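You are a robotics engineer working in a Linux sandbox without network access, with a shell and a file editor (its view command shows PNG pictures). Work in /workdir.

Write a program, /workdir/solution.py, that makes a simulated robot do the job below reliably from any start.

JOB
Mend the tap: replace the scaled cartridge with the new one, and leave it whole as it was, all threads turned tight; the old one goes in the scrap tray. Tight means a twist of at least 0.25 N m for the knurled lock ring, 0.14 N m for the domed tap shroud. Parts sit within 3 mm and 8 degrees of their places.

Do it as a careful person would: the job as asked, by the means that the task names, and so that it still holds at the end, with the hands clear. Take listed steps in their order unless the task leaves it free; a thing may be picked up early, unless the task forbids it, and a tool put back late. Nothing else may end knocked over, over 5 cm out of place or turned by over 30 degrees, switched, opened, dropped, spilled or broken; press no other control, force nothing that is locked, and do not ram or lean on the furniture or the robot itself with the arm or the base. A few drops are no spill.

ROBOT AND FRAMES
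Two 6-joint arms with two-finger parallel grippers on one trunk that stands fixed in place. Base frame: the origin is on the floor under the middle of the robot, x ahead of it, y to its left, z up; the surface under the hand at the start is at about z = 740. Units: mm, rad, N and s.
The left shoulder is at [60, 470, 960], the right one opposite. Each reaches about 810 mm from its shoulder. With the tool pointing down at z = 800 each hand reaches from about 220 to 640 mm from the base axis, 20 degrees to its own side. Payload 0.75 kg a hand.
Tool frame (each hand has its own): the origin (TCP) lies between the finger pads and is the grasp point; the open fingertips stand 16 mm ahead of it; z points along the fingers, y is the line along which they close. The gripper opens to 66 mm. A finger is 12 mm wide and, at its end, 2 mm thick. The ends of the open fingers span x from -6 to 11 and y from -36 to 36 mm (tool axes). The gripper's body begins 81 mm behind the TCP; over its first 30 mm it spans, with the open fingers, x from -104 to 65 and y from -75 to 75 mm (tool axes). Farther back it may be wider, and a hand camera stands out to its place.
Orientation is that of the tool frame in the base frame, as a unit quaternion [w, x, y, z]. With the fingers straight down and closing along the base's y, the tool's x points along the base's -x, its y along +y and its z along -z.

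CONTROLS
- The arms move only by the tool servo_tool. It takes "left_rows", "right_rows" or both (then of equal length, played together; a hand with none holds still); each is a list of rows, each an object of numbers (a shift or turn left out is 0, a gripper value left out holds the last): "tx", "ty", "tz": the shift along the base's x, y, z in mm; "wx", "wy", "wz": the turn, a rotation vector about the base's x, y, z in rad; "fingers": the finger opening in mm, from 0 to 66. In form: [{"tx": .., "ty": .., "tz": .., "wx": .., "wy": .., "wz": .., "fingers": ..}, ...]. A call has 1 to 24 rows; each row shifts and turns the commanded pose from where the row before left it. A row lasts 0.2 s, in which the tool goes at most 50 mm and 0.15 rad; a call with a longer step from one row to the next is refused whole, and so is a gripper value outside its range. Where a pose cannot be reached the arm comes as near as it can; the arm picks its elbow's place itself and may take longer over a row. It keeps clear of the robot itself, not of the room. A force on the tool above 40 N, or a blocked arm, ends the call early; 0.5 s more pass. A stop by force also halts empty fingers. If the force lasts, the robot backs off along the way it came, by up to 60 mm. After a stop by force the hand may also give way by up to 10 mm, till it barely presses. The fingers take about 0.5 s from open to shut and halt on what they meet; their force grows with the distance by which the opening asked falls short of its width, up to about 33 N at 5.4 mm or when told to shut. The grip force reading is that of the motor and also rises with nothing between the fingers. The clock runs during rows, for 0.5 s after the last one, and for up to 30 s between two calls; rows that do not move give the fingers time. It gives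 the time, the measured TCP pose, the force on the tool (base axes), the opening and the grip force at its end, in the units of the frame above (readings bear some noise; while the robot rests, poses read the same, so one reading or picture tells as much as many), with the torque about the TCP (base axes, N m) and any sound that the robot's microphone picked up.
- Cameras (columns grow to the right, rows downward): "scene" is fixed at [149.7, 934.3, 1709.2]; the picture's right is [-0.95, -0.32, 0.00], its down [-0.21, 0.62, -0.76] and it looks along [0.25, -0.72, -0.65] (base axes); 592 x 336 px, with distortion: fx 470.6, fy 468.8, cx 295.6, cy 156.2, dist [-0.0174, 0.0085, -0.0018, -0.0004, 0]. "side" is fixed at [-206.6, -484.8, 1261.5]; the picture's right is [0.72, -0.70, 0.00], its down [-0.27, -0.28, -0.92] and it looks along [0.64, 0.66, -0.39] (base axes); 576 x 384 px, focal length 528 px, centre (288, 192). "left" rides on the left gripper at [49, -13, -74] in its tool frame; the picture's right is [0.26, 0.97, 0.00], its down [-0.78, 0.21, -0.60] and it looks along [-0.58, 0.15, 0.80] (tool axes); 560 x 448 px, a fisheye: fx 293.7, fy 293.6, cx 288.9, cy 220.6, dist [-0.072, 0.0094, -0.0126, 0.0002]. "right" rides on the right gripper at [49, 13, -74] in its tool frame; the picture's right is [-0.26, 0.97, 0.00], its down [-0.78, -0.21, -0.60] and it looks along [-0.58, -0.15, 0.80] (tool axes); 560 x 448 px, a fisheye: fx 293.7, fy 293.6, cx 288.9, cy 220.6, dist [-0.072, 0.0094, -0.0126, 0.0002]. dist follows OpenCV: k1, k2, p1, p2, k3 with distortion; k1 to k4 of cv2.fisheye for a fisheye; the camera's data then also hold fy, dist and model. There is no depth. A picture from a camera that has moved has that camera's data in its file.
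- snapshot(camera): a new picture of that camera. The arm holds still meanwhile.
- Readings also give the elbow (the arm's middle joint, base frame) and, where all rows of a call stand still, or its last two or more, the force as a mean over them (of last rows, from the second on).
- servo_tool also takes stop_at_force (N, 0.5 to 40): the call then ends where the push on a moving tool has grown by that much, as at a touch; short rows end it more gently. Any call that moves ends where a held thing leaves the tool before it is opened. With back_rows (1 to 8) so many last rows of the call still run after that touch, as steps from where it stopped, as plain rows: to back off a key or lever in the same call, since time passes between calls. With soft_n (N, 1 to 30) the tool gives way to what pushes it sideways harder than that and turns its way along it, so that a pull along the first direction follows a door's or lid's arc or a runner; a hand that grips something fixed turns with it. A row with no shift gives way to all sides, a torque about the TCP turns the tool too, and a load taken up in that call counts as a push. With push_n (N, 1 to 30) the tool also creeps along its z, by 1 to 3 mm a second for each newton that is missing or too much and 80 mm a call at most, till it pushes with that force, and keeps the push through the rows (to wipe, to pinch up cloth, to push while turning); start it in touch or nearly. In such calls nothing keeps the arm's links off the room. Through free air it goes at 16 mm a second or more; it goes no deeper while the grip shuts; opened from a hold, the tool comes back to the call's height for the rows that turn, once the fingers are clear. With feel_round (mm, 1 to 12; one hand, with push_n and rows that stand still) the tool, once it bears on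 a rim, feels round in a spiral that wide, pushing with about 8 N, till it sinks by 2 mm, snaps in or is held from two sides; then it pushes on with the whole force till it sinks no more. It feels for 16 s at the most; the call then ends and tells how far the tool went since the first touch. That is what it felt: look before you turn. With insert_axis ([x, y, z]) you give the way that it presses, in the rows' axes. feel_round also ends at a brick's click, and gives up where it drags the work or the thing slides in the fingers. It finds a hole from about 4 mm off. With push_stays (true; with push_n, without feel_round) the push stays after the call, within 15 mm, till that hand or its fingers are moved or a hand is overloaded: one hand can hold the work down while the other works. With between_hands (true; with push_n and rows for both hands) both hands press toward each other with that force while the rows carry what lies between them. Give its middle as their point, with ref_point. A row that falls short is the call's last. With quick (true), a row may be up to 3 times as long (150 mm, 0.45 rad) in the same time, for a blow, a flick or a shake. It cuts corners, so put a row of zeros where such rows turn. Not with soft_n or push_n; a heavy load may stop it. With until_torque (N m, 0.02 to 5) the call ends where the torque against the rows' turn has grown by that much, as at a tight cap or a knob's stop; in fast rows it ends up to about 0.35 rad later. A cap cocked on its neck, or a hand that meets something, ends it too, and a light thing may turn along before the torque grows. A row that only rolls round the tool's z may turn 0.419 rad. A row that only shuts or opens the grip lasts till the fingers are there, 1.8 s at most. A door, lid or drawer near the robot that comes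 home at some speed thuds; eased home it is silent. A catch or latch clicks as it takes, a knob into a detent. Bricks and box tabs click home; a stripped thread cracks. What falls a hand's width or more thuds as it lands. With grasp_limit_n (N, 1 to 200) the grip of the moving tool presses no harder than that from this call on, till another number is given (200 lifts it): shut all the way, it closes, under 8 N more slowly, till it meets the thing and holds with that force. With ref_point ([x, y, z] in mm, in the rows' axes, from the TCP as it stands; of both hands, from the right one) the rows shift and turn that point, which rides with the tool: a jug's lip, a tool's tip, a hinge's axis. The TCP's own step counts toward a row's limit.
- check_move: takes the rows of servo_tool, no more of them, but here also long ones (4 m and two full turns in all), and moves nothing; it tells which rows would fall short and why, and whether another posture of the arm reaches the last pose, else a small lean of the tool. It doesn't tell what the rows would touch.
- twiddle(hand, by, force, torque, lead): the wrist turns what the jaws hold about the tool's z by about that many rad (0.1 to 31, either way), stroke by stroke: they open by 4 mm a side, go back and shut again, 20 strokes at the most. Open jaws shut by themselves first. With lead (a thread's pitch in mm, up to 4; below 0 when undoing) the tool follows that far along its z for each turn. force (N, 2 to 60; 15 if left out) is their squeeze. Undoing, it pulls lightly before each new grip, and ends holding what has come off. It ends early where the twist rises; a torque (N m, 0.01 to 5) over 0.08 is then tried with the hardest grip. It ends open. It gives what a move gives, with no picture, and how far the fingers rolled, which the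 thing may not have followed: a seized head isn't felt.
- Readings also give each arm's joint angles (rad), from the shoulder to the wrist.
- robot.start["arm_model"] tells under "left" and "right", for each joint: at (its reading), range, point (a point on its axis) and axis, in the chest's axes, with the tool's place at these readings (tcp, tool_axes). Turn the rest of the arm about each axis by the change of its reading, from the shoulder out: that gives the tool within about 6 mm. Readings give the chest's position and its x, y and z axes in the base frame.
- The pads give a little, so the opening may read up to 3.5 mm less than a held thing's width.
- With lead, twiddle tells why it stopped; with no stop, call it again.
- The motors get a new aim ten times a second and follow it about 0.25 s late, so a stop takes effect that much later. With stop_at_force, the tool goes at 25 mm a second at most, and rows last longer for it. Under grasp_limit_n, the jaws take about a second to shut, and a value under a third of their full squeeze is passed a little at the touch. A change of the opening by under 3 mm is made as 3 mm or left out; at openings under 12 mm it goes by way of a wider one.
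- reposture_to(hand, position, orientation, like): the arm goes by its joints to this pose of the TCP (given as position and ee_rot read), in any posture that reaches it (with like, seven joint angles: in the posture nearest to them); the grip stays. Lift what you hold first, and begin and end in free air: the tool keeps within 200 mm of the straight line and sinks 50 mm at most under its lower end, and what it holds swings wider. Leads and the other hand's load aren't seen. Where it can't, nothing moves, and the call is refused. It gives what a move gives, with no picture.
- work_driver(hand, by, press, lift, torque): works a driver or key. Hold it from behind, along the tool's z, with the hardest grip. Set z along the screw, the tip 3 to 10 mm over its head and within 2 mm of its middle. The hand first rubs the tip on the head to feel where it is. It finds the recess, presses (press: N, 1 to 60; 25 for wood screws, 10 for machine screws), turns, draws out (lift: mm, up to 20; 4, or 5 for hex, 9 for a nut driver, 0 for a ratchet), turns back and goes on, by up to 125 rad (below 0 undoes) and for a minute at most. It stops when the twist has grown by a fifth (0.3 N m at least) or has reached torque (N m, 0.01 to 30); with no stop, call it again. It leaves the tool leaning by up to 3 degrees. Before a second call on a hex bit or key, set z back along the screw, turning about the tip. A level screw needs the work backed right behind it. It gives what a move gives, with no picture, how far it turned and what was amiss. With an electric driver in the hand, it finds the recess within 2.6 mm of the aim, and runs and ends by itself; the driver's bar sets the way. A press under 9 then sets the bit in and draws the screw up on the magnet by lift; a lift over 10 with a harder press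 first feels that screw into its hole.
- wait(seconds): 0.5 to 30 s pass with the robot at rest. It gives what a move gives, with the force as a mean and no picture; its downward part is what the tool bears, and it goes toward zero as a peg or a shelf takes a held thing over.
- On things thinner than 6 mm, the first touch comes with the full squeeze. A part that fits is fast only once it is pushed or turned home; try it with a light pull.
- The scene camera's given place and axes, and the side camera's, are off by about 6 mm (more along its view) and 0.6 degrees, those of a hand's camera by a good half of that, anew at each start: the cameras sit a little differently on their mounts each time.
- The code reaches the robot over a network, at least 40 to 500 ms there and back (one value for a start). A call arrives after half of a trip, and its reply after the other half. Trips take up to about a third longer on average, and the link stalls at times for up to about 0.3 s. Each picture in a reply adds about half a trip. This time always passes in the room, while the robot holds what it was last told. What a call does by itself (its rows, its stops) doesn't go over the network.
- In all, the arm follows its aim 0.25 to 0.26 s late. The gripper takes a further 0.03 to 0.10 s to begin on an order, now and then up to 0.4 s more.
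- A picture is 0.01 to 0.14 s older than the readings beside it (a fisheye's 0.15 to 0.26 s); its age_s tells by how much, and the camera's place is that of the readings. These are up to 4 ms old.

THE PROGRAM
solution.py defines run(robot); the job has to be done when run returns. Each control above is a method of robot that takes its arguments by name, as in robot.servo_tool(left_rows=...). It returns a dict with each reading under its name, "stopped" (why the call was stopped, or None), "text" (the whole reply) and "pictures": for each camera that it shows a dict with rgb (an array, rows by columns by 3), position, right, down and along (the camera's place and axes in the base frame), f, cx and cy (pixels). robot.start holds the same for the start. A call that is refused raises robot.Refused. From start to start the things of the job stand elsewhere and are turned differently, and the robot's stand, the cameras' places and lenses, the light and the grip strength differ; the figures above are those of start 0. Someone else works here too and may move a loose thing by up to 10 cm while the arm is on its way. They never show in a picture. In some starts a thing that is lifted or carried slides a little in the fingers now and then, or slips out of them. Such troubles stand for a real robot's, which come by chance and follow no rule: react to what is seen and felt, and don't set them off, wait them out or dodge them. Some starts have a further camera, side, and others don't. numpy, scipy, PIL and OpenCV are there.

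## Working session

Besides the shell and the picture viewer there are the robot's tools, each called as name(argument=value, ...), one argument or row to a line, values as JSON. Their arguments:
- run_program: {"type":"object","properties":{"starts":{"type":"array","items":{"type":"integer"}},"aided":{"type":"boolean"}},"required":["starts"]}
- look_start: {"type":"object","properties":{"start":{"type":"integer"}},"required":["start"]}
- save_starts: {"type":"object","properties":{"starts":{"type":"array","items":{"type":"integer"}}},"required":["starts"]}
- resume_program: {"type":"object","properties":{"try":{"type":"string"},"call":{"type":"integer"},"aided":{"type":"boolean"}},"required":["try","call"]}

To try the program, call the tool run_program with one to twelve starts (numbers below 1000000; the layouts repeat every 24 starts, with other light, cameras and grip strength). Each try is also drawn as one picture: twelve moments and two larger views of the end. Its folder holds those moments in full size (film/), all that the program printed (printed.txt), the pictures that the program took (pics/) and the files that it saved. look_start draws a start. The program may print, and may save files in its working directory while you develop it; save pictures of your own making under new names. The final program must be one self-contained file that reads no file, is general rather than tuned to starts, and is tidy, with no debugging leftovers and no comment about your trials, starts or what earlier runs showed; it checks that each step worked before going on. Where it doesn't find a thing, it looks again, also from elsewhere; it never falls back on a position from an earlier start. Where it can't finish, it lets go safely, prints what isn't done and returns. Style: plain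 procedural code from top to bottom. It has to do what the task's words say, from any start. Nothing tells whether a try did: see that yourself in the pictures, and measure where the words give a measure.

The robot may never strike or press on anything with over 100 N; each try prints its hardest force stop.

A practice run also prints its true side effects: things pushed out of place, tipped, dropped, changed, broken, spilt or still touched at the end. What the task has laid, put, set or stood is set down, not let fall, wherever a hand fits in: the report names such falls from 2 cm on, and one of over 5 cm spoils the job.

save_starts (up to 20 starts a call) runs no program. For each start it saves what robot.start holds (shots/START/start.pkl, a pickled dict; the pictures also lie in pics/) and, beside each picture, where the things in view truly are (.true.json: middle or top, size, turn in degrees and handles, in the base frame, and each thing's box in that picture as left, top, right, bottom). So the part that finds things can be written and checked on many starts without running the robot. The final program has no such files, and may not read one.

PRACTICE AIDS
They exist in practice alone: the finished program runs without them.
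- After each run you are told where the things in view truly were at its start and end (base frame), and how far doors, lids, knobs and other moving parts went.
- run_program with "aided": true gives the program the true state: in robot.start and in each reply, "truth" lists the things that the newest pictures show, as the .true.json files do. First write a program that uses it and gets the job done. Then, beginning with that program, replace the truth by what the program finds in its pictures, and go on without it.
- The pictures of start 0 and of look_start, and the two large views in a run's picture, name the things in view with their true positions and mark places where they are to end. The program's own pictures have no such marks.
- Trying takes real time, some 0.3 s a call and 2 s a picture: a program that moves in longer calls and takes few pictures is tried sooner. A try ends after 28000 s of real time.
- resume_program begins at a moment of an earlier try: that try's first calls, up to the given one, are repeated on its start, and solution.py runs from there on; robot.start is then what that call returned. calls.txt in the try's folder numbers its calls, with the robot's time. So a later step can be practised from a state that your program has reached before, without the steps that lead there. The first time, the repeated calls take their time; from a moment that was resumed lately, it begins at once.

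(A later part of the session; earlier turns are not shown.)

View /workdir/tmp/g1.png

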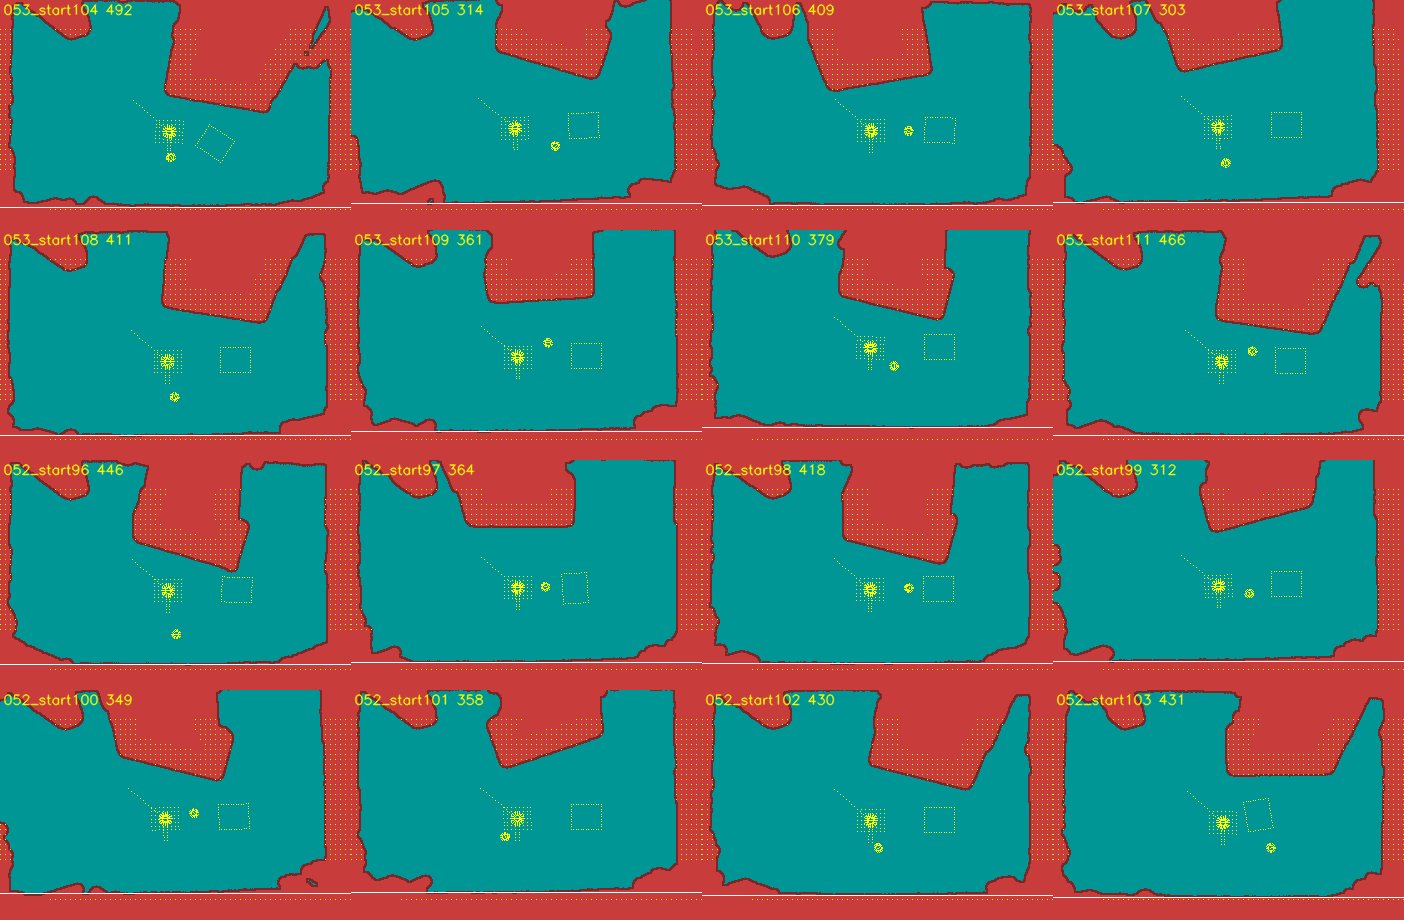

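```bash
cd /workdir && cat build.sh && wc -l src/*.py && ls tmp | head -100
```

```text
#!/bin/bash
# usage: build.sh experiment.py  (dev build);  build.sh final
cd /workdir/src; cat a_arm.py <(echo; echo) b_cam.py <(echo) bz_parts.py c_see.py c2_fit.py d_room.py e_find.py f_handle.py g_job.py > ../tmp/clean.py
cat ../tmp/clean.py dev.py <(echo) > ../tmp/sol.py
if [ "$1" = final ]; then cp ../tmp/clean.py ../solution.py; else cat ../tmp/sol.py ${1:+../$1} > ../solution.py; fi
  311 src/a_arm.py
  238 src/b_cam.py
  113 src/bz_parts.py
   94 src/c2_fit.py
  124 src/c_see.py
  154 src/d_room.py
  130 src/dev.py
  146 src/e_find.py
  225 src/f_handle.py
  364 src/g_job.py
 1899 total
a.png
b.png
ba1.py
ba2.py
c0.txt
c1.txt
c2.txt
cal.py
cal0.pkl
cal11.pkl
cal12.pkl
cal6.pkl
clean.py
e1.py
e10.py
e11.py
e12.py
e13.py
e14.py
e15.py
e2.py
e3.py
e4.py
e5.py
e6.py
e7.py
e8.py
e9.py
ed.py
f0.py
f1.py
f2.py
fdrop_base.py
fend.py
final_v1.py
fing.py
finj.py
fins.py
fitk.py
fs.py
fs_base.py
ft.py
g1.png
g1.py
g10.py
g11.py
g12.py
g13.py
g14.py
g15.py
g16.py
g16.txt
g17.txt
g18.py
g19.py
g2.png
g2.py
g20.py
g21.py
g22.py
g3.py
g4.py
g5.py
g6.py
g7.py
g8.py
g9.py
gather.py
groups.pkl
j1.py
k1.py
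k2.py
k3.py
kin.py
lib0.py
lib1.py
m1.py
m_left0.png
m_left1.png
m_right0.png
m_right1.png
m_scene0.png
m_scene1.png
m_side0.png
m_side1.png
map_hot.npy
map_lev.npy
map_loc.npy
map_new.npy
map_shr.npy
map_thr.npy
mont.py
mv.py
o1.txt
o2.txt
off.py
pl.py
plot.py
pv.py
s1.py
```

```bash
cd /workdir && cat src/a_arm.py src/b_cam.py src/bz_parts.py
```

```text
"""Mend the mixer tap: strip it, swap the cartridge, and build it up again.

Lengths are in mm and angles in rad. Poses are true ones: the program first
measures the errors of the arm and its camera against the pattern of the table.
"""
from heapq import nlargest
from itertools import combinations, product
from types import SimpleNamespace

import cv2
import numpy as np
from scipy.ndimage import median_filter
from scipy.spatial.transform import Rotation

# ---------------------------------------------------------------- the robot
HANDS = ("left", "right")
SIDE = {"left": -1, "right": 1}
TABLE = 740.0
UP = np.array([0.0, 0.0, 1.0])
DOWN = np.diag([-1.0, 1.0, -1.0])
LINKS = np.array([[0, 0, 0], [59.55, 0, 300], [300, 0, 0], [0, 0, 0], [0, 0, 0], [199.8, 0, 0]])
JOINT_LOW = np.array([-3.0, -1.7, 0.40, -1.5, 0.3, -2.9])
JOINT_HIGH = np.array([3.0, 1.17, 3.0, 1.5, 2.05, 2.9])
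DEAD_BAND = np.array([5.5, 15.0, 9.0, 1.5, 2.0, 5.0]) / 1000   # friction holds a joint this far from its aim
GIVE = np.array([0, 1 / 265, 1 / 227, 0, 0, 0]) / 1000         # how far shoulder and elbow yield to a N mm
TIP = 16.0                                                     # fingertips ahead of the TCP
PAD_X = 3.0                                                    # middle of the pads, along the tool's x
OPEN = 66.0
REACH = 597.0                                                  # from shoulder to wrist, with the elbow still bent

S = SimpleNamespace()   # all that is known in this run


class Trouble(Exception):
    """A step that could not be done."""


def turn(vector):
    return cv2.Rodrigues(np.asarray(vector, float))[0]


def turn_vector(matrix):
    return Rotation.from_matrix(matrix).as_rotvec()


def about_z(angle):
    return turn(UP * angle)


def wrap(angle, period=2 * np.pi):
    return (angle + period / 2) % period - period / 2


def at(xy, z):
    return np.array([xy[0], xy[1], z], float)


def heading(angle):
    return np.array([np.cos(angle), np.sin(angle), 0.0])


def bearing(vector):
    return np.arctan2(vector[1], vector[0])


def unit(vector):
    return vector / (np.linalg.norm(vector) + 1e-12)


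def apart(a, b):
    return np.hypot(a[0] - b[0], a[1] - b[1])


# ---------------------------------------------------------------- kinematics
def forward(hand, q):
    """Tool position, tool axes and Jacobian of the ideal arm."""
    side = SIDE[hand]
    axes = np.array([[0, 0, side], [0, 1, 0], [0, 1, 0], [side, 0, 0], [0, 1, 0], [side, 0, 0]])
    p, R, points, directions = S.shoulder[hand], np.eye(3), [], []
    for axis, link, angle in zip(axes, LINKS, q - np.array([0, 0, np.pi / 2, 0, 0, 0])):
        points.append(p)
        directions.append(R @ axis)
        R = R @ turn(axis * angle)
        p = p + R @ link
    jacobian = np.r_[np.cross(directions, p - np.array(points)).T, np.transpose(directions)]
    return p, R @ np.array([[0, 0, 1], [0, 1, 0], [-1, 0, 0]]), jacobian


def inverse(hand, p, R, q):
    """Joint angles of the ideal arm for a pose, near q."""
    q, weight = np.array(q, float), np.array([1, 1, 1, 200, 200, 200])
    for _ in range(60):
        here, axes, jacobian = forward(hand, q)
        error = np.r_[p - here, turn_vector(R @ axes.T)] * weight
        if np.linalg.norm(error) < 0.01:
            break
        jacobian = jacobian * weight[:, None]
        step = np.linalg.solve(jacobian.T @ jacobian + 20 * np.eye(6), jacobian.T @ error)
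        q += step * min(1, 0.3 / (abs(step).max() + 1e-9))
        q[2] = max(q[2], 0.22)
    return q


def read_pose(hand):
    w, x, y, z = S.reading[hand + "_ee_rot"]
    return np.array(S.reading[hand + "_position"], float), Rotation.from_quat([x, y, z, w]).as_matrix()


def joints(hand):
    return inverse(hand, *read_pose(hand), np.delete(S.reading[hand + "_joint angles"], 2))


def true_pose(hand, q, errors):
    """The errors: six joint offsets, the camera's shift and turn, the shoulder's shift and turn (mm, mrad)."""
    p, R, _ = forward(hand, q + errors[:6] / 1000)
    lean, shoulder = turn(errors[15:] / 1000), S.shoulder[hand]
    return shoulder + errors[12:15] + lean @ (p - shoulder), lean @ R


def tool(hand):
    return true_pose(hand, joints(hand), S.errors[hand])


def joints_for(hand, p, R, near):
    """The joint readings at which the tool truly has this pose."""
    errors, shoulder = S.errors[hand], S.shoulder[hand]
    lean, offsets = turn(errors[15:] / 1000).T, errors[:6] / 1000
    return inverse(hand, shoulder + lean @ (p - shoulder - errors[12:15]), lean @ R, near + offsets) - offsets


def outward(hand, xy):
    return bearing(at(xy, 0) - S.shoulder[hand])


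def hand_axes(hand, xy, roll=0.0, lean=0.0):
    """Fingers down, rolled out of the plane of the arm and leaning away from the hand's camera."""
    return about_z(outward(hand, xy) + roll) @ turn([0, -lean, 0]) @ DOWN


def posture(hand, p, R):
    """The joint readings for a pose with the elbow up, the forearm unrolled and the wrist rolled least."""
    side, out = SIDE[hand], outward(hand, p - 200 * R[:, 2])
    roll = wrap(bearing(R[:, 1]) - np.pi / 2 - out)
    return wrap(joints_for(hand, p, R, np.array([side * out, 0.6, 1.1, 0, 1.3, -side * roll])))


def stretch(hand, p, R):
    return np.linalg.norm(p - 200 * R[:, 2] - S.shoulder[hand] - S.errors[hand][12:15])


def within_reach(hand, p, R, point=np.zeros(3)):
    """A pose, leant about a point of the tool as far as it takes for the wrist to get there."""
    pivot, hinge = p + R @ point, heading(outward(hand, p) - np.pi / 2)
    for _ in range(150):
        if stretch(hand, p, R) < REACH:
            break
        R = turn(0.004 * hinge) @ R
        p = pivot - R @ point
    return p, R


def strain(hand, p, R):
    """How much a pose twists the wrist and stretches the arm; infinite if it is out of reach."""
    if stretch(hand, p, R) > REACH:
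        return np.inf
    q = posture(hand, p, R)
    missed = np.linalg.norm(true_pose(hand, q, S.errors[hand])[0] - p)
    if np.any(q < JOINT_LOW) or np.any(q > JOINT_HIGH) or abs(q[5]) + 0.4 * abs(q[3]) > 3.0 or missed > 0.5:
        return np.inf
    return 0.1 * abs(q[5]) + 0.2 * abs(q[3]) + 0.01 * max(0, stretch(hand, p, R) - 550)


# ---------------------------------------------------------------- motion
def servo(hand, rows, **options):
    for first in range(0, len(rows), 24):
        try:
            S.reading = S.robot.servo_tool(**{hand + "_rows": rows[first:first + 24]}, **options)
        except S.robot.Refused:
            S.aim[hand] = joints(hand)
            raise Trouble("a move was refused")
        S.snapped |= "snap" in S.reading["text"]
        if S.reading["stopped"]:
            S.aim[hand] = joints(hand)
            if "left the tool" in S.reading["stopped"]:
                raise Trouble("the part slipped out of the fingers")
            break
    return S.reading["stopped"]


def row(shift, spin=(0, 0, 0)):
    return dict(zip(("tx", "ty", "tz", "wx", "wy", "wz"), map(float, (*shift, *spin))))


def command(hand, q):
    """The pose that has to be commanded for the joints to be drawn to q in spite of their weight."""
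    radius = 306 * np.sin(q[1] + 0.196) + 300 * np.sin(q[1] + q[2])
    return forward(hand, q - np.array([0, 0.07 * (radius - 200), 0, 0, 14, 0]) / 1000)[:2]


def aim_along(hand, aims, rest=1, **options):
    """Lead the joints' aims through these angles. The arm follows them as far as friction and contact let it."""
    poses, rows = [command(hand, q) for q in [S.aim[hand], *aims]], []
    for (p0, R0), (p1, R1) in zip(poses, poses[1:]):
        shift, spin = p1 - p0, turn_vector(R1 @ R0.T)
        only_rolls = np.linalg.norm(shift) < 1e-6 and np.linalg.norm(np.cross(spin, R0[:, 2])) < 1e-6
        pieces = int(max(np.linalg.norm(shift) / 49, np.linalg.norm(spin) / (0.41 if only_rolls else 0.148))) + 1
        rows += [row(shift.round(5) / pieces, spin / pieces)] * pieces
    S.aim[hand] = aims[-1]
    return servo(hand, rows + [{}] * rest, **options)


def follow(hand, path, rest=1, free=True, **options):
    """Lead the joints along a path, a row for each point, taking up their dead bands as they reverse.

    In free air the place where the joints end tells anew where their aims lie.
    """
    q = first = joints(hand)
    slack, aims = np.clip(S.aim[hand] - q, -DEAD_BAND, DEAD_BAND), []
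    for ahead in path:
        moving = abs(ahead - q) * len(path) > 0.0004
        slack = np.where(moving, DEAD_BAND * np.sign(ahead - q), slack * 0.7 ** (1 / len(path)))
        if not aims and len(path) > 1:
            aims.append(q + slack)
        q = ahead
        aims.append(q + slack)
    stopped = aim_along(hand, aims, rest, **options)
    if free and (stopped or abs(joints(hand) - q)[3:].max() > 0.3):
        S.aim[hand] = joints(hand)
        raise Trouble("the %s arm did not get where it was sent" % hand)
    if free:
        lag = np.clip(S.aim[hand] - joints(hand), -DEAD_BAND, DEAD_BAND)
        S.aim[hand] = joints(hand) + np.where(abs(q - first) > 0.06, slack, lag)
    return stopped


def way(hand, p, R, step):
    """Poses, so many mm apart at the most, on the straight way to a pose.

    They turn as the tool does when all joints move evenly, which keeps the wrist inside its range.
    """
    q, start, errors = joints(hand), tool(hand)[0], S.errors[hand]
    change = posture(hand, *within_reach(hand, p, R)) - q
    rest = turn_vector(R @ true_pose(hand, q + change, errors)[1].T)
    count = int(max(np.linalg.norm(p - start) / step, np.linalg.norm(change[3:]) / 0.135)) + 1
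    return [(start + share * (p - start), turn(share * rest) @ true_pose(hand, q + share * change, errors)[1])
            for share in np.arange(1, count + 1) / count]


def trace(hand, poses, **options):
    path, pivot = [joints(hand)], S.load[hand].held[0] if S.load[hand] else np.zeros(3)
    for p, R in poses:
        path.append(joints_for(hand, *within_reach(hand, p, R, pivot), path[-1]))
    return follow(hand, path[1:], **options)


def move(hand, p, R=None, step=35.0, **options):
    return trace(hand, way(hand, p, tool(hand)[1] if R is None else R, step), **options)


def trim(hand, p, R, point=np.zeros(3), across=0.6, along=1.0, angle=0.016, tries=10):
    """Close in on a pose in free air, above all with this point of the tool.

    The wrist, which sticks least, makes the finest steps.
    """
    (p, R), weight = within_reach(hand, p, R, point), np.array([1, 1, 0.5, 30, 30, 30])
    for _ in range(tries):
        here, axes = tool(hand)
        error = np.r_[p + R @ point - here - axes @ point, turn_vector(R @ axes.T)]
        if np.hypot(*error[:2]) < across and abs(error[2]) < along and np.linalg.norm(error[3:]) < angle:
            return True
        q = joints(hand)
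        jacobian = forward(hand, q)[2]
        jacobian[:3] += np.cross(jacobian[3:].T, axes @ point).T
        for used in ([3, 4, 5], [2, 3, 4, 5], [0, 2, 3, 4, 5], [0, 1, 2, 3, 4, 5]):
            step = np.zeros(6)
            step[used] = np.linalg.lstsq(jacobian[:, used] * weight[:, None], error * weight, rcond=0.004)[0]
            left = error - jacobian @ step
            if abs(left[2]) < 0.7 * along and np.linalg.norm(left[3:]) < 0.7 * angle:
                break
        follow(hand, [q + 0.85 * step])
    return False


def spin(hand, angle, step=2.8, rest=1, **options):
    """Roll the wrist alone, anticlockwise as seen from above."""
    roll = np.array([0, 0, 0, 0, 0, -SIDE[hand] * angle])
    count = int(np.ceil(abs(angle) / step))
    return aim_along(hand, [S.aim[hand] + roll * (k + 1) / count for k in range(count)], rest, **options)


def bear(hand, p, R, force):
    """Go to a pose in touch and push straight down there. Only the joints that carry the push aim beyond the pose."""
    q = joints(hand)
    goal = joints_for(hand, p, R, q) - force * forward(hand, q)[2][2] * GIVE
    return follow(hand, np.linspace(q, goal, 4 + force // 3)[1:], rest=2, free=False)


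def relax(hand):
    """Stop pressing on whatever the hand or its load touches."""
    aim_along(hand, [joints(hand)], rest=2)


def set_fingers(hand, opening, **options):
    servo(hand, [{"fingers": float(np.clip(opening, 0, OPEN))}, {}], **options)
    return width_of(hand)


def width_of(hand):
    return S.reading[hand + "_grip_width"]


# ---------------------------------------------------------------- cameras
TABLE_COLOUR = np.float32([100, 145, 150])
CHART_ORIGIN = np.array([160, -380])     # the chart of the table's pattern has one pixel a mm
CHART_SIZE = (600, 980)
ERROR_SPREAD = np.r_[20, 15, 15, 50, 40, 50, [4] * 3, [7] * 3, 15, 15, 5, 8, 8, 1]


def given_pose(picture):
    u, _, v = np.linalg.svd(np.array([picture["right"], picture["down"], picture["along"]], float).T)
    return np.array(picture["position"], float), u @ v


def camera_pose(hand, q, errors):
    p, R = true_pose(hand, q, errors)
    offset, axes = S.mount[hand]
    return p + R @ (offset + errors[6:9]), R @ turn(errors[9:12] / 1000) @ axes


def lens(picture, points):
    """Pixels of points that are given in the camera's axes."""
    x, y, z = np.moveaxis(np.asarray(points, float), -1, 0)
    k = picture.get("dist", np.zeros(5))
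    if picture.get("model") == "fisheye":
        radius = np.hypot(x, y) + 1e-9
        angle = np.minimum(np.arctan2(radius, z), 1.3)
        scale = angle * np.polyval([k[3], k[2], k[1], k[0], 1], angle ** 2) / radius
    else:
        z = np.maximum(z, 1)
        scale = np.polyval([k[1], k[0], 1], np.minimum((x * x + y * y) / z ** 2, 2)) / z
    return np.stack([picture["f"] * x * scale + picture["cx"],
                     picture.get("fy", picture["f"]) * y * scale + picture["cy"]], -1)


def project(view, points):
    return lens(view.picture, (np.asarray(points, float) - view.p) @ view.R)


def sample(image, pixels, outside=0.0):
    """Values of an image at a two-dimensional array of pixels."""
    pixels = pixels.astype(np.float32)
    return cv2.remap(image, pixels[..., 0], pixels[..., 1], cv2.INTER_LINEAR, borderValue=(outside,) * 3)


def blur(image, sigma):
    return cv2.GaussianBlur(image.astype(np.float32), (0, 0), sigma)


def make_view(picture, p, R):
    """A picture with its pose, where it shows the bare table, and the gains that give the table its usual colour."""
    pixels = blur(picture["rgb"], 2)[::3, ::3].reshape(-1, 3) + 1
    pixels = pixels[pixels.sum(1) > 0.6 * np.percentile(pixels.sum(1), 75)]
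    pixels = pixels[abs(np.log(pixels[:, 2] / pixels[:, 1])) < 0.25]
    teal = np.log(pixels[:, 1] * pixels[:, 2] / pixels[:, 0] ** 2) / 2
    gains = TABLE_COLOUR / np.median(pixels[teal > np.percentile(teal, 90) - 0.15], 0)
    r, g, b = np.moveaxis(np.log((blur(picture["rgb"] * gains, 1.5) + 3) / (TABLE_COLOUR + 3)), -1, 0)
    other = (abs(r - (g + b) / 2) > 0.2) | (abs(b - g) > 0.1) | (g < -0.6) | (g > 0.4)
    _, labels, stats, _ = cv2.connectedComponentsWithStats(other.astype(np.uint8))
    specks = (stats[:, cv2.CC_STAT_AREA] < 80)[labels]
    bare = cv2.erode(np.uint8(~other | specks), np.ones((7, 7)), borderType=cv2.BORDER_CONSTANT, borderValue=0)
< truncated lines 371-386 >
...ors[hand]))
    view.hand, view.q, view.opening = hand, q, width_of(hand)
    return view


# ---------------------------------------------------------------- the table's pattern as a ruler
def table_pixels(view):
    """For each cell of the chart its pixel in the view, and how finely the view resolves it."""
    cells = np.stack(np.meshgrid(*(np.arange(0, n, 4) + 1.5 for n in CHART_SIZE), indexing="ij"), -1) + CHART_ORIGIN
    local = (np.dstack([cells, np.full(cells.shape[:2], TABLE)]) - view.p) @ view.R
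    distance = np.linalg.norm(local, axis=2)
    grain = distance ** 2 / (view.p[2] - TABLE) / view.picture["f"]
    fineness = (local[..., 2] > 0.5 * distance) * (grain < 2.4) / (0.6 + grain ** 2)
    return (cv2.resize(a.astype(np.float32), CHART_SIZE[::-1]) for a in (lens(view.picture, local), fineness))


def table_pattern(view):
    """The mottling of the bare table as seen from above, and a weight for each cell."""
    pixels, fineness = table_pixels(view)
    mask = ((sample(np.float32(view.bare), pixels) > 0.9) & (fineness > 0.05)).astype(np.float32)
    grey = sample(blur(np.log(colours(view) @ np.float32([0.5, 0.3, 0.2]) + 5), 0.5), pixels) * mask
    fine, broad = (blur(grey, sigma) / (blur(mask, sigma) + 1e-4) for sigma in (1.2, 5))
    return np.clip(fine - broad, -0.05, 0.08) * mask, fineness * mask


def match_patterns(first, second, reach, half=16, spacing=20):
    """Pairs of table points at which two patterns show the same patch."""
    shared = cv2.blur(((first[1] > 0) & (second[1] > 0)).astype(np.float32), (2 * half + 1,) * 2)
    wide, pairs = half + reach, []
    for i, j in np.argwhere(shared[wide:-wide:spacing, wide:-wide:spacing] > 0.93) * spacing + wide:
        score = cv2.matchTemplate(second[0][i - wide:i + wide + 1, j - wide:j + wide + 1],
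                                  first[0][i - half:i + half + 1, j - half:j + half + 1], cv2.TM_CCOEFF_NORMED)
        a, b = np.unravel_index(score.argmax(), score.shape)
        if score[a, b] < 0.5 or not (0 < a < 2 * reach and 0 < b < 2 * reach):
            continue
        shift = [k - reach + (s[2] - s[0]) / (2 * (2 * s[1] - s[0] - s[2]) + 1e-9)
                 for k, s in ((a, score[a - 1:a + 2, b]), (b, score[a, b - 1:b + 2]))]
        pairs.append([[i, j], [i + shift[0], j + shift[1]]])
    pairs = np.reshape(pairs, (-1, 2, 2)) + CHART_ORIGIN
    return np.dstack([pairs, np.full((len(pairs), 2), TABLE)])


def on_table(p, R, rays):
    rays = rays @ R.T
    return (p + rays * (TABLE - p[2]) / rays[:, 2:])[:, :2]


def robust_fit(misfit, prior, start, scales):
    """Least squares in which misfits beyond a scale, which shrinks from round to round, count little."""
    x = np.array(start, float)
    for scale in scales:
        r = np.r_[misfit(x), prior(x)]
        slopes = np.array([np.r_[misfit(x + step), prior(x + step)] - r for step in np.eye(len(x)) * 1e-3]).T * 1e3
        weight = 1 / (1 + (r / scale) ** 2)
        weight[len(r) - len(prior(x)):] = 1
        x -= np.linalg.solve(slopes.T @ (slopes * weight[:, None]) + 1e-9 * np.eye(len(x)), slopes.T @ (weight * r))
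    return x


def tie_views(view, others, reach, count=4):
    """Lines of sight to the same table points, between a view and those that overlap it most."""
    pattern = table_pattern(view)
    candidates, ties = ((other, table_pattern(other)) for other in others), []
    for other, second in nlargest(count, candidates, key=lambda pair: np.count_nonzero(pattern[1] * pair[1][1])):
        pairs = match_patterns(pattern, second, reach, spacing=28)
        ties.append((view, other, (pairs[:, 0] - view.p) @ view.R, (pairs[:, 1] - other.p) @ other.R))
    return ties


def finger_edges(hand, views):
    """Lines of sight to the end edges of the open fingers, each with the side that it belongs to."""
    grey = blur(np.percentile([colours(view).mean(2) for view in views], 60, axis=0), 0.8)
    offset, axes = S.mount[hand]
    errors, found = S.errors[hand], []
    offset, axes = offset + errors[6:9], turn(errors[9:12] / 1000) @ axes
    for side in (-1, 1):
        x, y = np.meshgrid(np.linspace(1.5, 5.5, 5), side * np.arange(29, 38, 0.05), indexing="ij")
        rays = (np.dstack([x, y, np.full(x.shape, TIP)]) - offset) @ axes
        profile = sample(grey, lens(views[0].picture, rays)).mean(0)
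        fall = np.clip(profile[:-8] - profile[8:], 0, None)
        fall = np.clip(fall - 0.6 * fall.max(), 0, None)
        found.append((side, rays[2, 4 + int(round(fall @ np.arange(len(fall)) / (fall.sum() + 1e-9)))]))
    return found


def tie_gaps(ties, poses):
    """How far apart tied lines of sight meet the table, if some views had these poses."""
    def hits(view, rays):
        return on_table(*poses.get(id(view), (view.p, view.R)), rays)

    return np.concatenate([hits(a, rays_a) - hits(b, rays_b) for a, b, rays_a, rays_b in ties]).ravel()


def fit_errors(hand, views, ties, edges, scales):
    """Find the arm's errors from the table points that its views share."""
    def misfit(errors):
        return tie_gaps(ties, {id(view): camera_pose(hand, view.q, errors) for view in views})

    def prior(errors):
        offset, axes = S.mount[hand][0] + errors[6:9], turn(errors[9:12] / 1000) @ S.mount[hand][1]
        gaps = [offset[1] + (axes @ ray)[1] * (TIP - offset[2]) / (axes @ ray)[2] - side * views[0].opening / 2
                for side, ray in edges]
        return np.r_[1.5 * errors / ERROR_SPREAD, 6 * np.array(gaps)]

    S.errors[hand] = robust_fit(misfit, prior, S.errors[hand], scales)
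    for view in views:
        view.p, view.R = camera_pose(hand, view.q, S.errors[hand])


def survey(hand, poses):
    """Take pictures from these poses and refine the arm's errors with each."""
    views = [view for view in S.views if view.hand == hand]
    for p, R in poses:
        move(hand, p, R, rest=3)
        view = snap(hand)
        S.ties[hand] += tie_views(view, views, 26)
        S.views.append(view)
        views.append(view)
        if S.ties[hand]:
            fit_errors(hand, views, S.ties[hand], [], (10, 5, 3, 1.5, 1))


def finish_survey(hand):
    """Match an arm's views closely with each other and the other arm's, bring in its fingertips, draw the chart."""
    views = [view for view in S.views if view.hand == hand]
    foreign = [view for view in S.views if view.hand != hand]
    for reach, far, scales in ((8, 45, (30, 15, 8, 4, 2, 1)), (4, 8, (2, 1, 0.5, 0.5))):
        own = [tie for view in views for tie in tie_views(view, [v for v in views if v is not view], reach)]
        shared = [tie for view in views for tie in tie_views(view, foreign, far, 2)]
        fit_errors(hand, views, own + shared, finger_edges(hand, views), scales)
    for ties in (own, shared) if foreign else (own,):
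        agreeing = abs(tie_gaps(ties, {})) < 0.8
        if agreeing.sum() < max(100, 0.6 * len(agreeing)):
            raise Trouble("the %s arm could not be measured against the table" % hand)
    total, weights = sum(np.array([pattern * weight, weight]) for pattern, weight in map(table_pattern, S.views))
    S.chart = (total / (weights + 1e-9), weights)


def look(hand):
    """A new picture from the hand, once it is still, with its pose refined against the chart."""
    servo(hand, [{}])
    view = snap(hand)
    pairs = match_patterns(table_pattern(view), S.chart, 7, spacing=14)
    if len(pairs) >= 8:
        rays = (pairs[:, 0] - view.p) @ view.R
        drift = robust_fit(
            lambda x: (on_table(view.p + x[:3], turn(x[3:] / 1000) @ view.R, rays) - pairs[:, 1, :2]).ravel(),
            lambda x: x * [1, 1, 1, 0.3, 0.3, 0.3], np.zeros(6), (3, 1, 0.5, 0.5))
        view.p, view.R = view.p + drift[:3], turn(drift[3:] / 1000) @ view.R
    return view


def begin(robot):
    S.robot, S.reading = robot, robot.start
    chest = np.array(robot.start["chest position"], float).round()
    S.shoulder = {hand: chest + robot.start["arm_model"][hand]["point"][1] for hand in HANDS}
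    S.errors = {hand: np.zeros(18) for hand in HANDS}
    S.aim = {hand: joints(hand) for hand in HANDS}
    S.ties = {hand: [] for hand in HANDS}
    S.load = {hand: None for hand in HANDS}
    S.mount, S.views, S.surroundings = {}, [], []
    S.working, S.tray, S.snapped, S.misses = "left", None, False, 0


# ---------------------------------------------------------------- the parts
def make_part(name, colour, profile, boxes=(), **figures):
    """A part is a turned profile (radius, height) and some boxes (two corners each).

    Its frame has its origin in the middle of its underside; its x points to the lever's bar or the cartridge's lug.
    seat, entry, clear: the height of its underside when it is home, starts to fit closely, and is clear of the tap.
    least_colour: so much of it shows its colour at least.
    sure_edges: nothing else shows so large a share of its edges.
    hold, width, squeeze: the height at which it is gripped, the opening there, and the force that it bears.
    margin: the fingertips stay this far above its underside.
    tipping: from this tilt it still falls back onto its underside.
    """
    profile, boxes = np.array(profile, float), np.reshape(boxes, (-1, 2, 3)).astype(float)
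    section = cv2.fillPoly(np.zeros((400, 400), np.uint8), [np.int32(profile * 4 + 50)], 1)
    section[:, :50] = section[:, 50:51]
    hull = [circle(r, z, np.arange(0, 6.2, np.pi / 8)) for r, z in profile]
    hull += [[(x, y, z) for x in spaced(*box[:, 0], 12) for y in box[:, 1] for z in box[:, 2]] for box in boxes]
    hull = np.vstack(hull)
    usual = dict(pitch=0.0, squeeze=200, margin=2.0, tipping=0.3, clear=918, least_colour=0.5, sure_edges=0.33)
    return SimpleNamespace(name=name, colour=colour, profile=profile, boxes=boxes, hull=hull,
                           radius=profile[:, 0].max(), height=hull[:, 2].max(),
                           section=cv2.erode(section, np.ones((5, 5))), **{**usual, **figures})


def spaced(start, end, spacing):
    count = int(np.linalg.norm(np.subtract(end, start)) / spacing) + 1
    return start + np.multiply.outer((np.arange(count) + 0.5) / count, np.subtract(end, start))


def circle(radius, height, angles):
    return np.stack(np.broadcast_arrays(radius * np.cos(angles), radius * np.sin(angles), height), -1)


CARTRIDGE = dict(profile=[(0, 0), (17.4, 0), (17.4, 8), (17.4, 35), (16.4, 36),
                          (11.9, 36), (11.9, 57), (10.8, 58), (0, 58)],
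                 seat=826, entry=856, clear=872, hold=47, width=22.7, tipping=0.15)
STEM, LUG = [(-5, -5, 58), (5, 5, 76.8), (-4, -4, 77.9), (4, 4, 78)], [(16, -4, 20), (20.5, 4, 30)]
OLD = make_part("scaled cartridge", "brown", boxes=STEM, **CARTRIDGE)
NEW = make_part("new cartridge", "blue", boxes=STEM + LUG, **CARTRIDGE)
WASHER = make_part("thrust washer", "white", [(12.3, 0), (19.5, 0), (19.5, 6), (12.3, 6)],
                   seat=862, entry=884, hold=3, width=37.0, squeeze=15, margin=0.7, tipping=0.7,
                   least_colour=0.2, sure_edges=0.6)
LOCK = make_part("lock ring", "brass", [(21, 0), (23.6, 0), (23.8, 27.7), (12.3, 27.7), (12.3, 23.5), (21, 23.5)],
                 seat=844.5, entry=868, hold=13, width=46.4, pitch=1.5)
LIMIT = make_part("hot limit ring", "red", [(12.4, 0), (16.9, 0), (16.9, 9), (12.4, 9)],
                  seat=872, entry=884, hold=4.5, width=32.4, squeeze=20, margin=3.0, tipping=0.7,
                  least_colour=0.25, sure_edges=0.56)
SHROUD = make_part("shroud", "chrome",
                   [(24.5, 0), (26.7, 0), (26.7, 35.3), (22.5, 44.3), (13.3, 47.2), (13.3, 34), (24.5, 34)],
                   seat=840, entry=872, hold=18, width=52.2, pitch=1.0, least_colour=0.22)
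LEVER = make_part("lever", "chrome", [(0, 0), (20, 0), (20, 21), (17.2, 25), (0, 25)], [(18, -6.5, 14), (92, 6.5, 22)],
                  seat=889, entry=904, hold=12, width=38.1, tipping=0.75, least_colour=0.45, sure_edges=0.38)
STACK = [WASHER, LOCK, LIMIT, SHROUD, LEVER]      # what sits on the cartridge, from the bottom up
PARTS = [OLD, NEW, *STACK]


def middle_of(part, p, R):
    return p + R[..., 2] * part.height / 2


def tilt_of(R):
    return np.arccos(np.clip(R[2, 2], -1, 1))


def inside(part, points):
    """Which of these points of a part's frame lie well within its material."""
    cell = np.clip(np.stack([points[..., 2], np.hypot(points[..., 0], points[..., 1])]) * 4 + 50.5, 0, 399).astype(int)
    within = part.section[cell[0], cell[1]] > 0
    for low, high in part.boxes:
        within |= np.all((points > low + 0.4) & (points < high - 0.4), -1)
    return within


def outline(part, eye, spacing=2.5):
    """What shows of a part from a point of its frame: edge points with tangents, and surface points with areas."""
    edges, skin = [], []
    for (r0, z0), (r1, z1) in zip(part.profile, np.roll(part.profile, -1, 0)):
        if r0:
            angles = spaced(0, 2 * np.pi, spacing / r0)
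            edges.append(np.c_[circle(r0, z0, angles), circle(1, 0, angles + np.pi / 2)])
        length = np.hypot(z1 - z0, r1 - r0)
        outwards, upwards = (z1 - z0) / length, (r0 - r1) / length
        grazing = (r0 + upwards / outwards * (z0 - eye[2])) / (np.hypot(*eye[:2]) + 1e-9) if outwards > 0 else 2
        for angle in bearing(eye) + np.arccos(grazing) * np.array([-1, 1]) if abs(grazing) < 1 else ():
            line = spaced(circle(r0, z0, angle), circle(r1, z1, angle), spacing)
            edges.append(np.c_[line, np.tile(circle(r1 - r0, z1 - z0, angle) / length, (len(line), 1))])
        rings = spaced((r0, z0), (r1, z1), 2 * spacing)
        for r, z in rings[rings[:, 0] > 0]:
            angles = spaced(0, 2 * np.pi, 2 * spacing / r)
            area = length / len(rings) * 2 * np.pi * r / len(angles)
            skin.append(np.c_[circle(r, z, angles), area * circle(outwards, upwards, angles)])
    for box in part.boxes:
        for axis, along in enumerate(np.diag(box[1] - box[0])):
            for a, b in ((0, 0), (0, 1), (1, 0), (1, 1)):
                start = box[np.roll([0, a, b], axis), [0, 1, 2]]
                line = spaced(start, start + along, spacing)
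                edges.append(np.c_[line, np.tile(np.eye(3)[axis], (len(line), 1))])
    if part is LEVER:
        line = spaced((22, 0, 18), (92, 0, 18), 2 * spacing)
        skin.append(np.c_[line, np.tile(20 * spacing * eye / np.linalg.norm(eye), (len(line), 1))])

    def seen(rows, first):
        rays = (eye - rows[:, :3]) / np.linalg.norm(eye - rows[:, :3], axis=1, keepdims=True)
        steps = np.r_[0:4:0.7, 4:60:1.5]
        return ~inside(part, rows[:, None, :3] + steps[steps >= first, None] * rays[:, None]).any(1), rays

    edges, skin = np.vstack(edges), np.vstack(skin)
    shown, rays = seen(skin, 8 if part is LEVER else 0)
    area = (skin[:, 3:] * rays).sum(1)
    edges, shown = edges[seen(edges, 0)[0]], shown & (area > 0)
    return edges[:, :3], edges[:, 3:], skin[shown, :3], area[shown]
```

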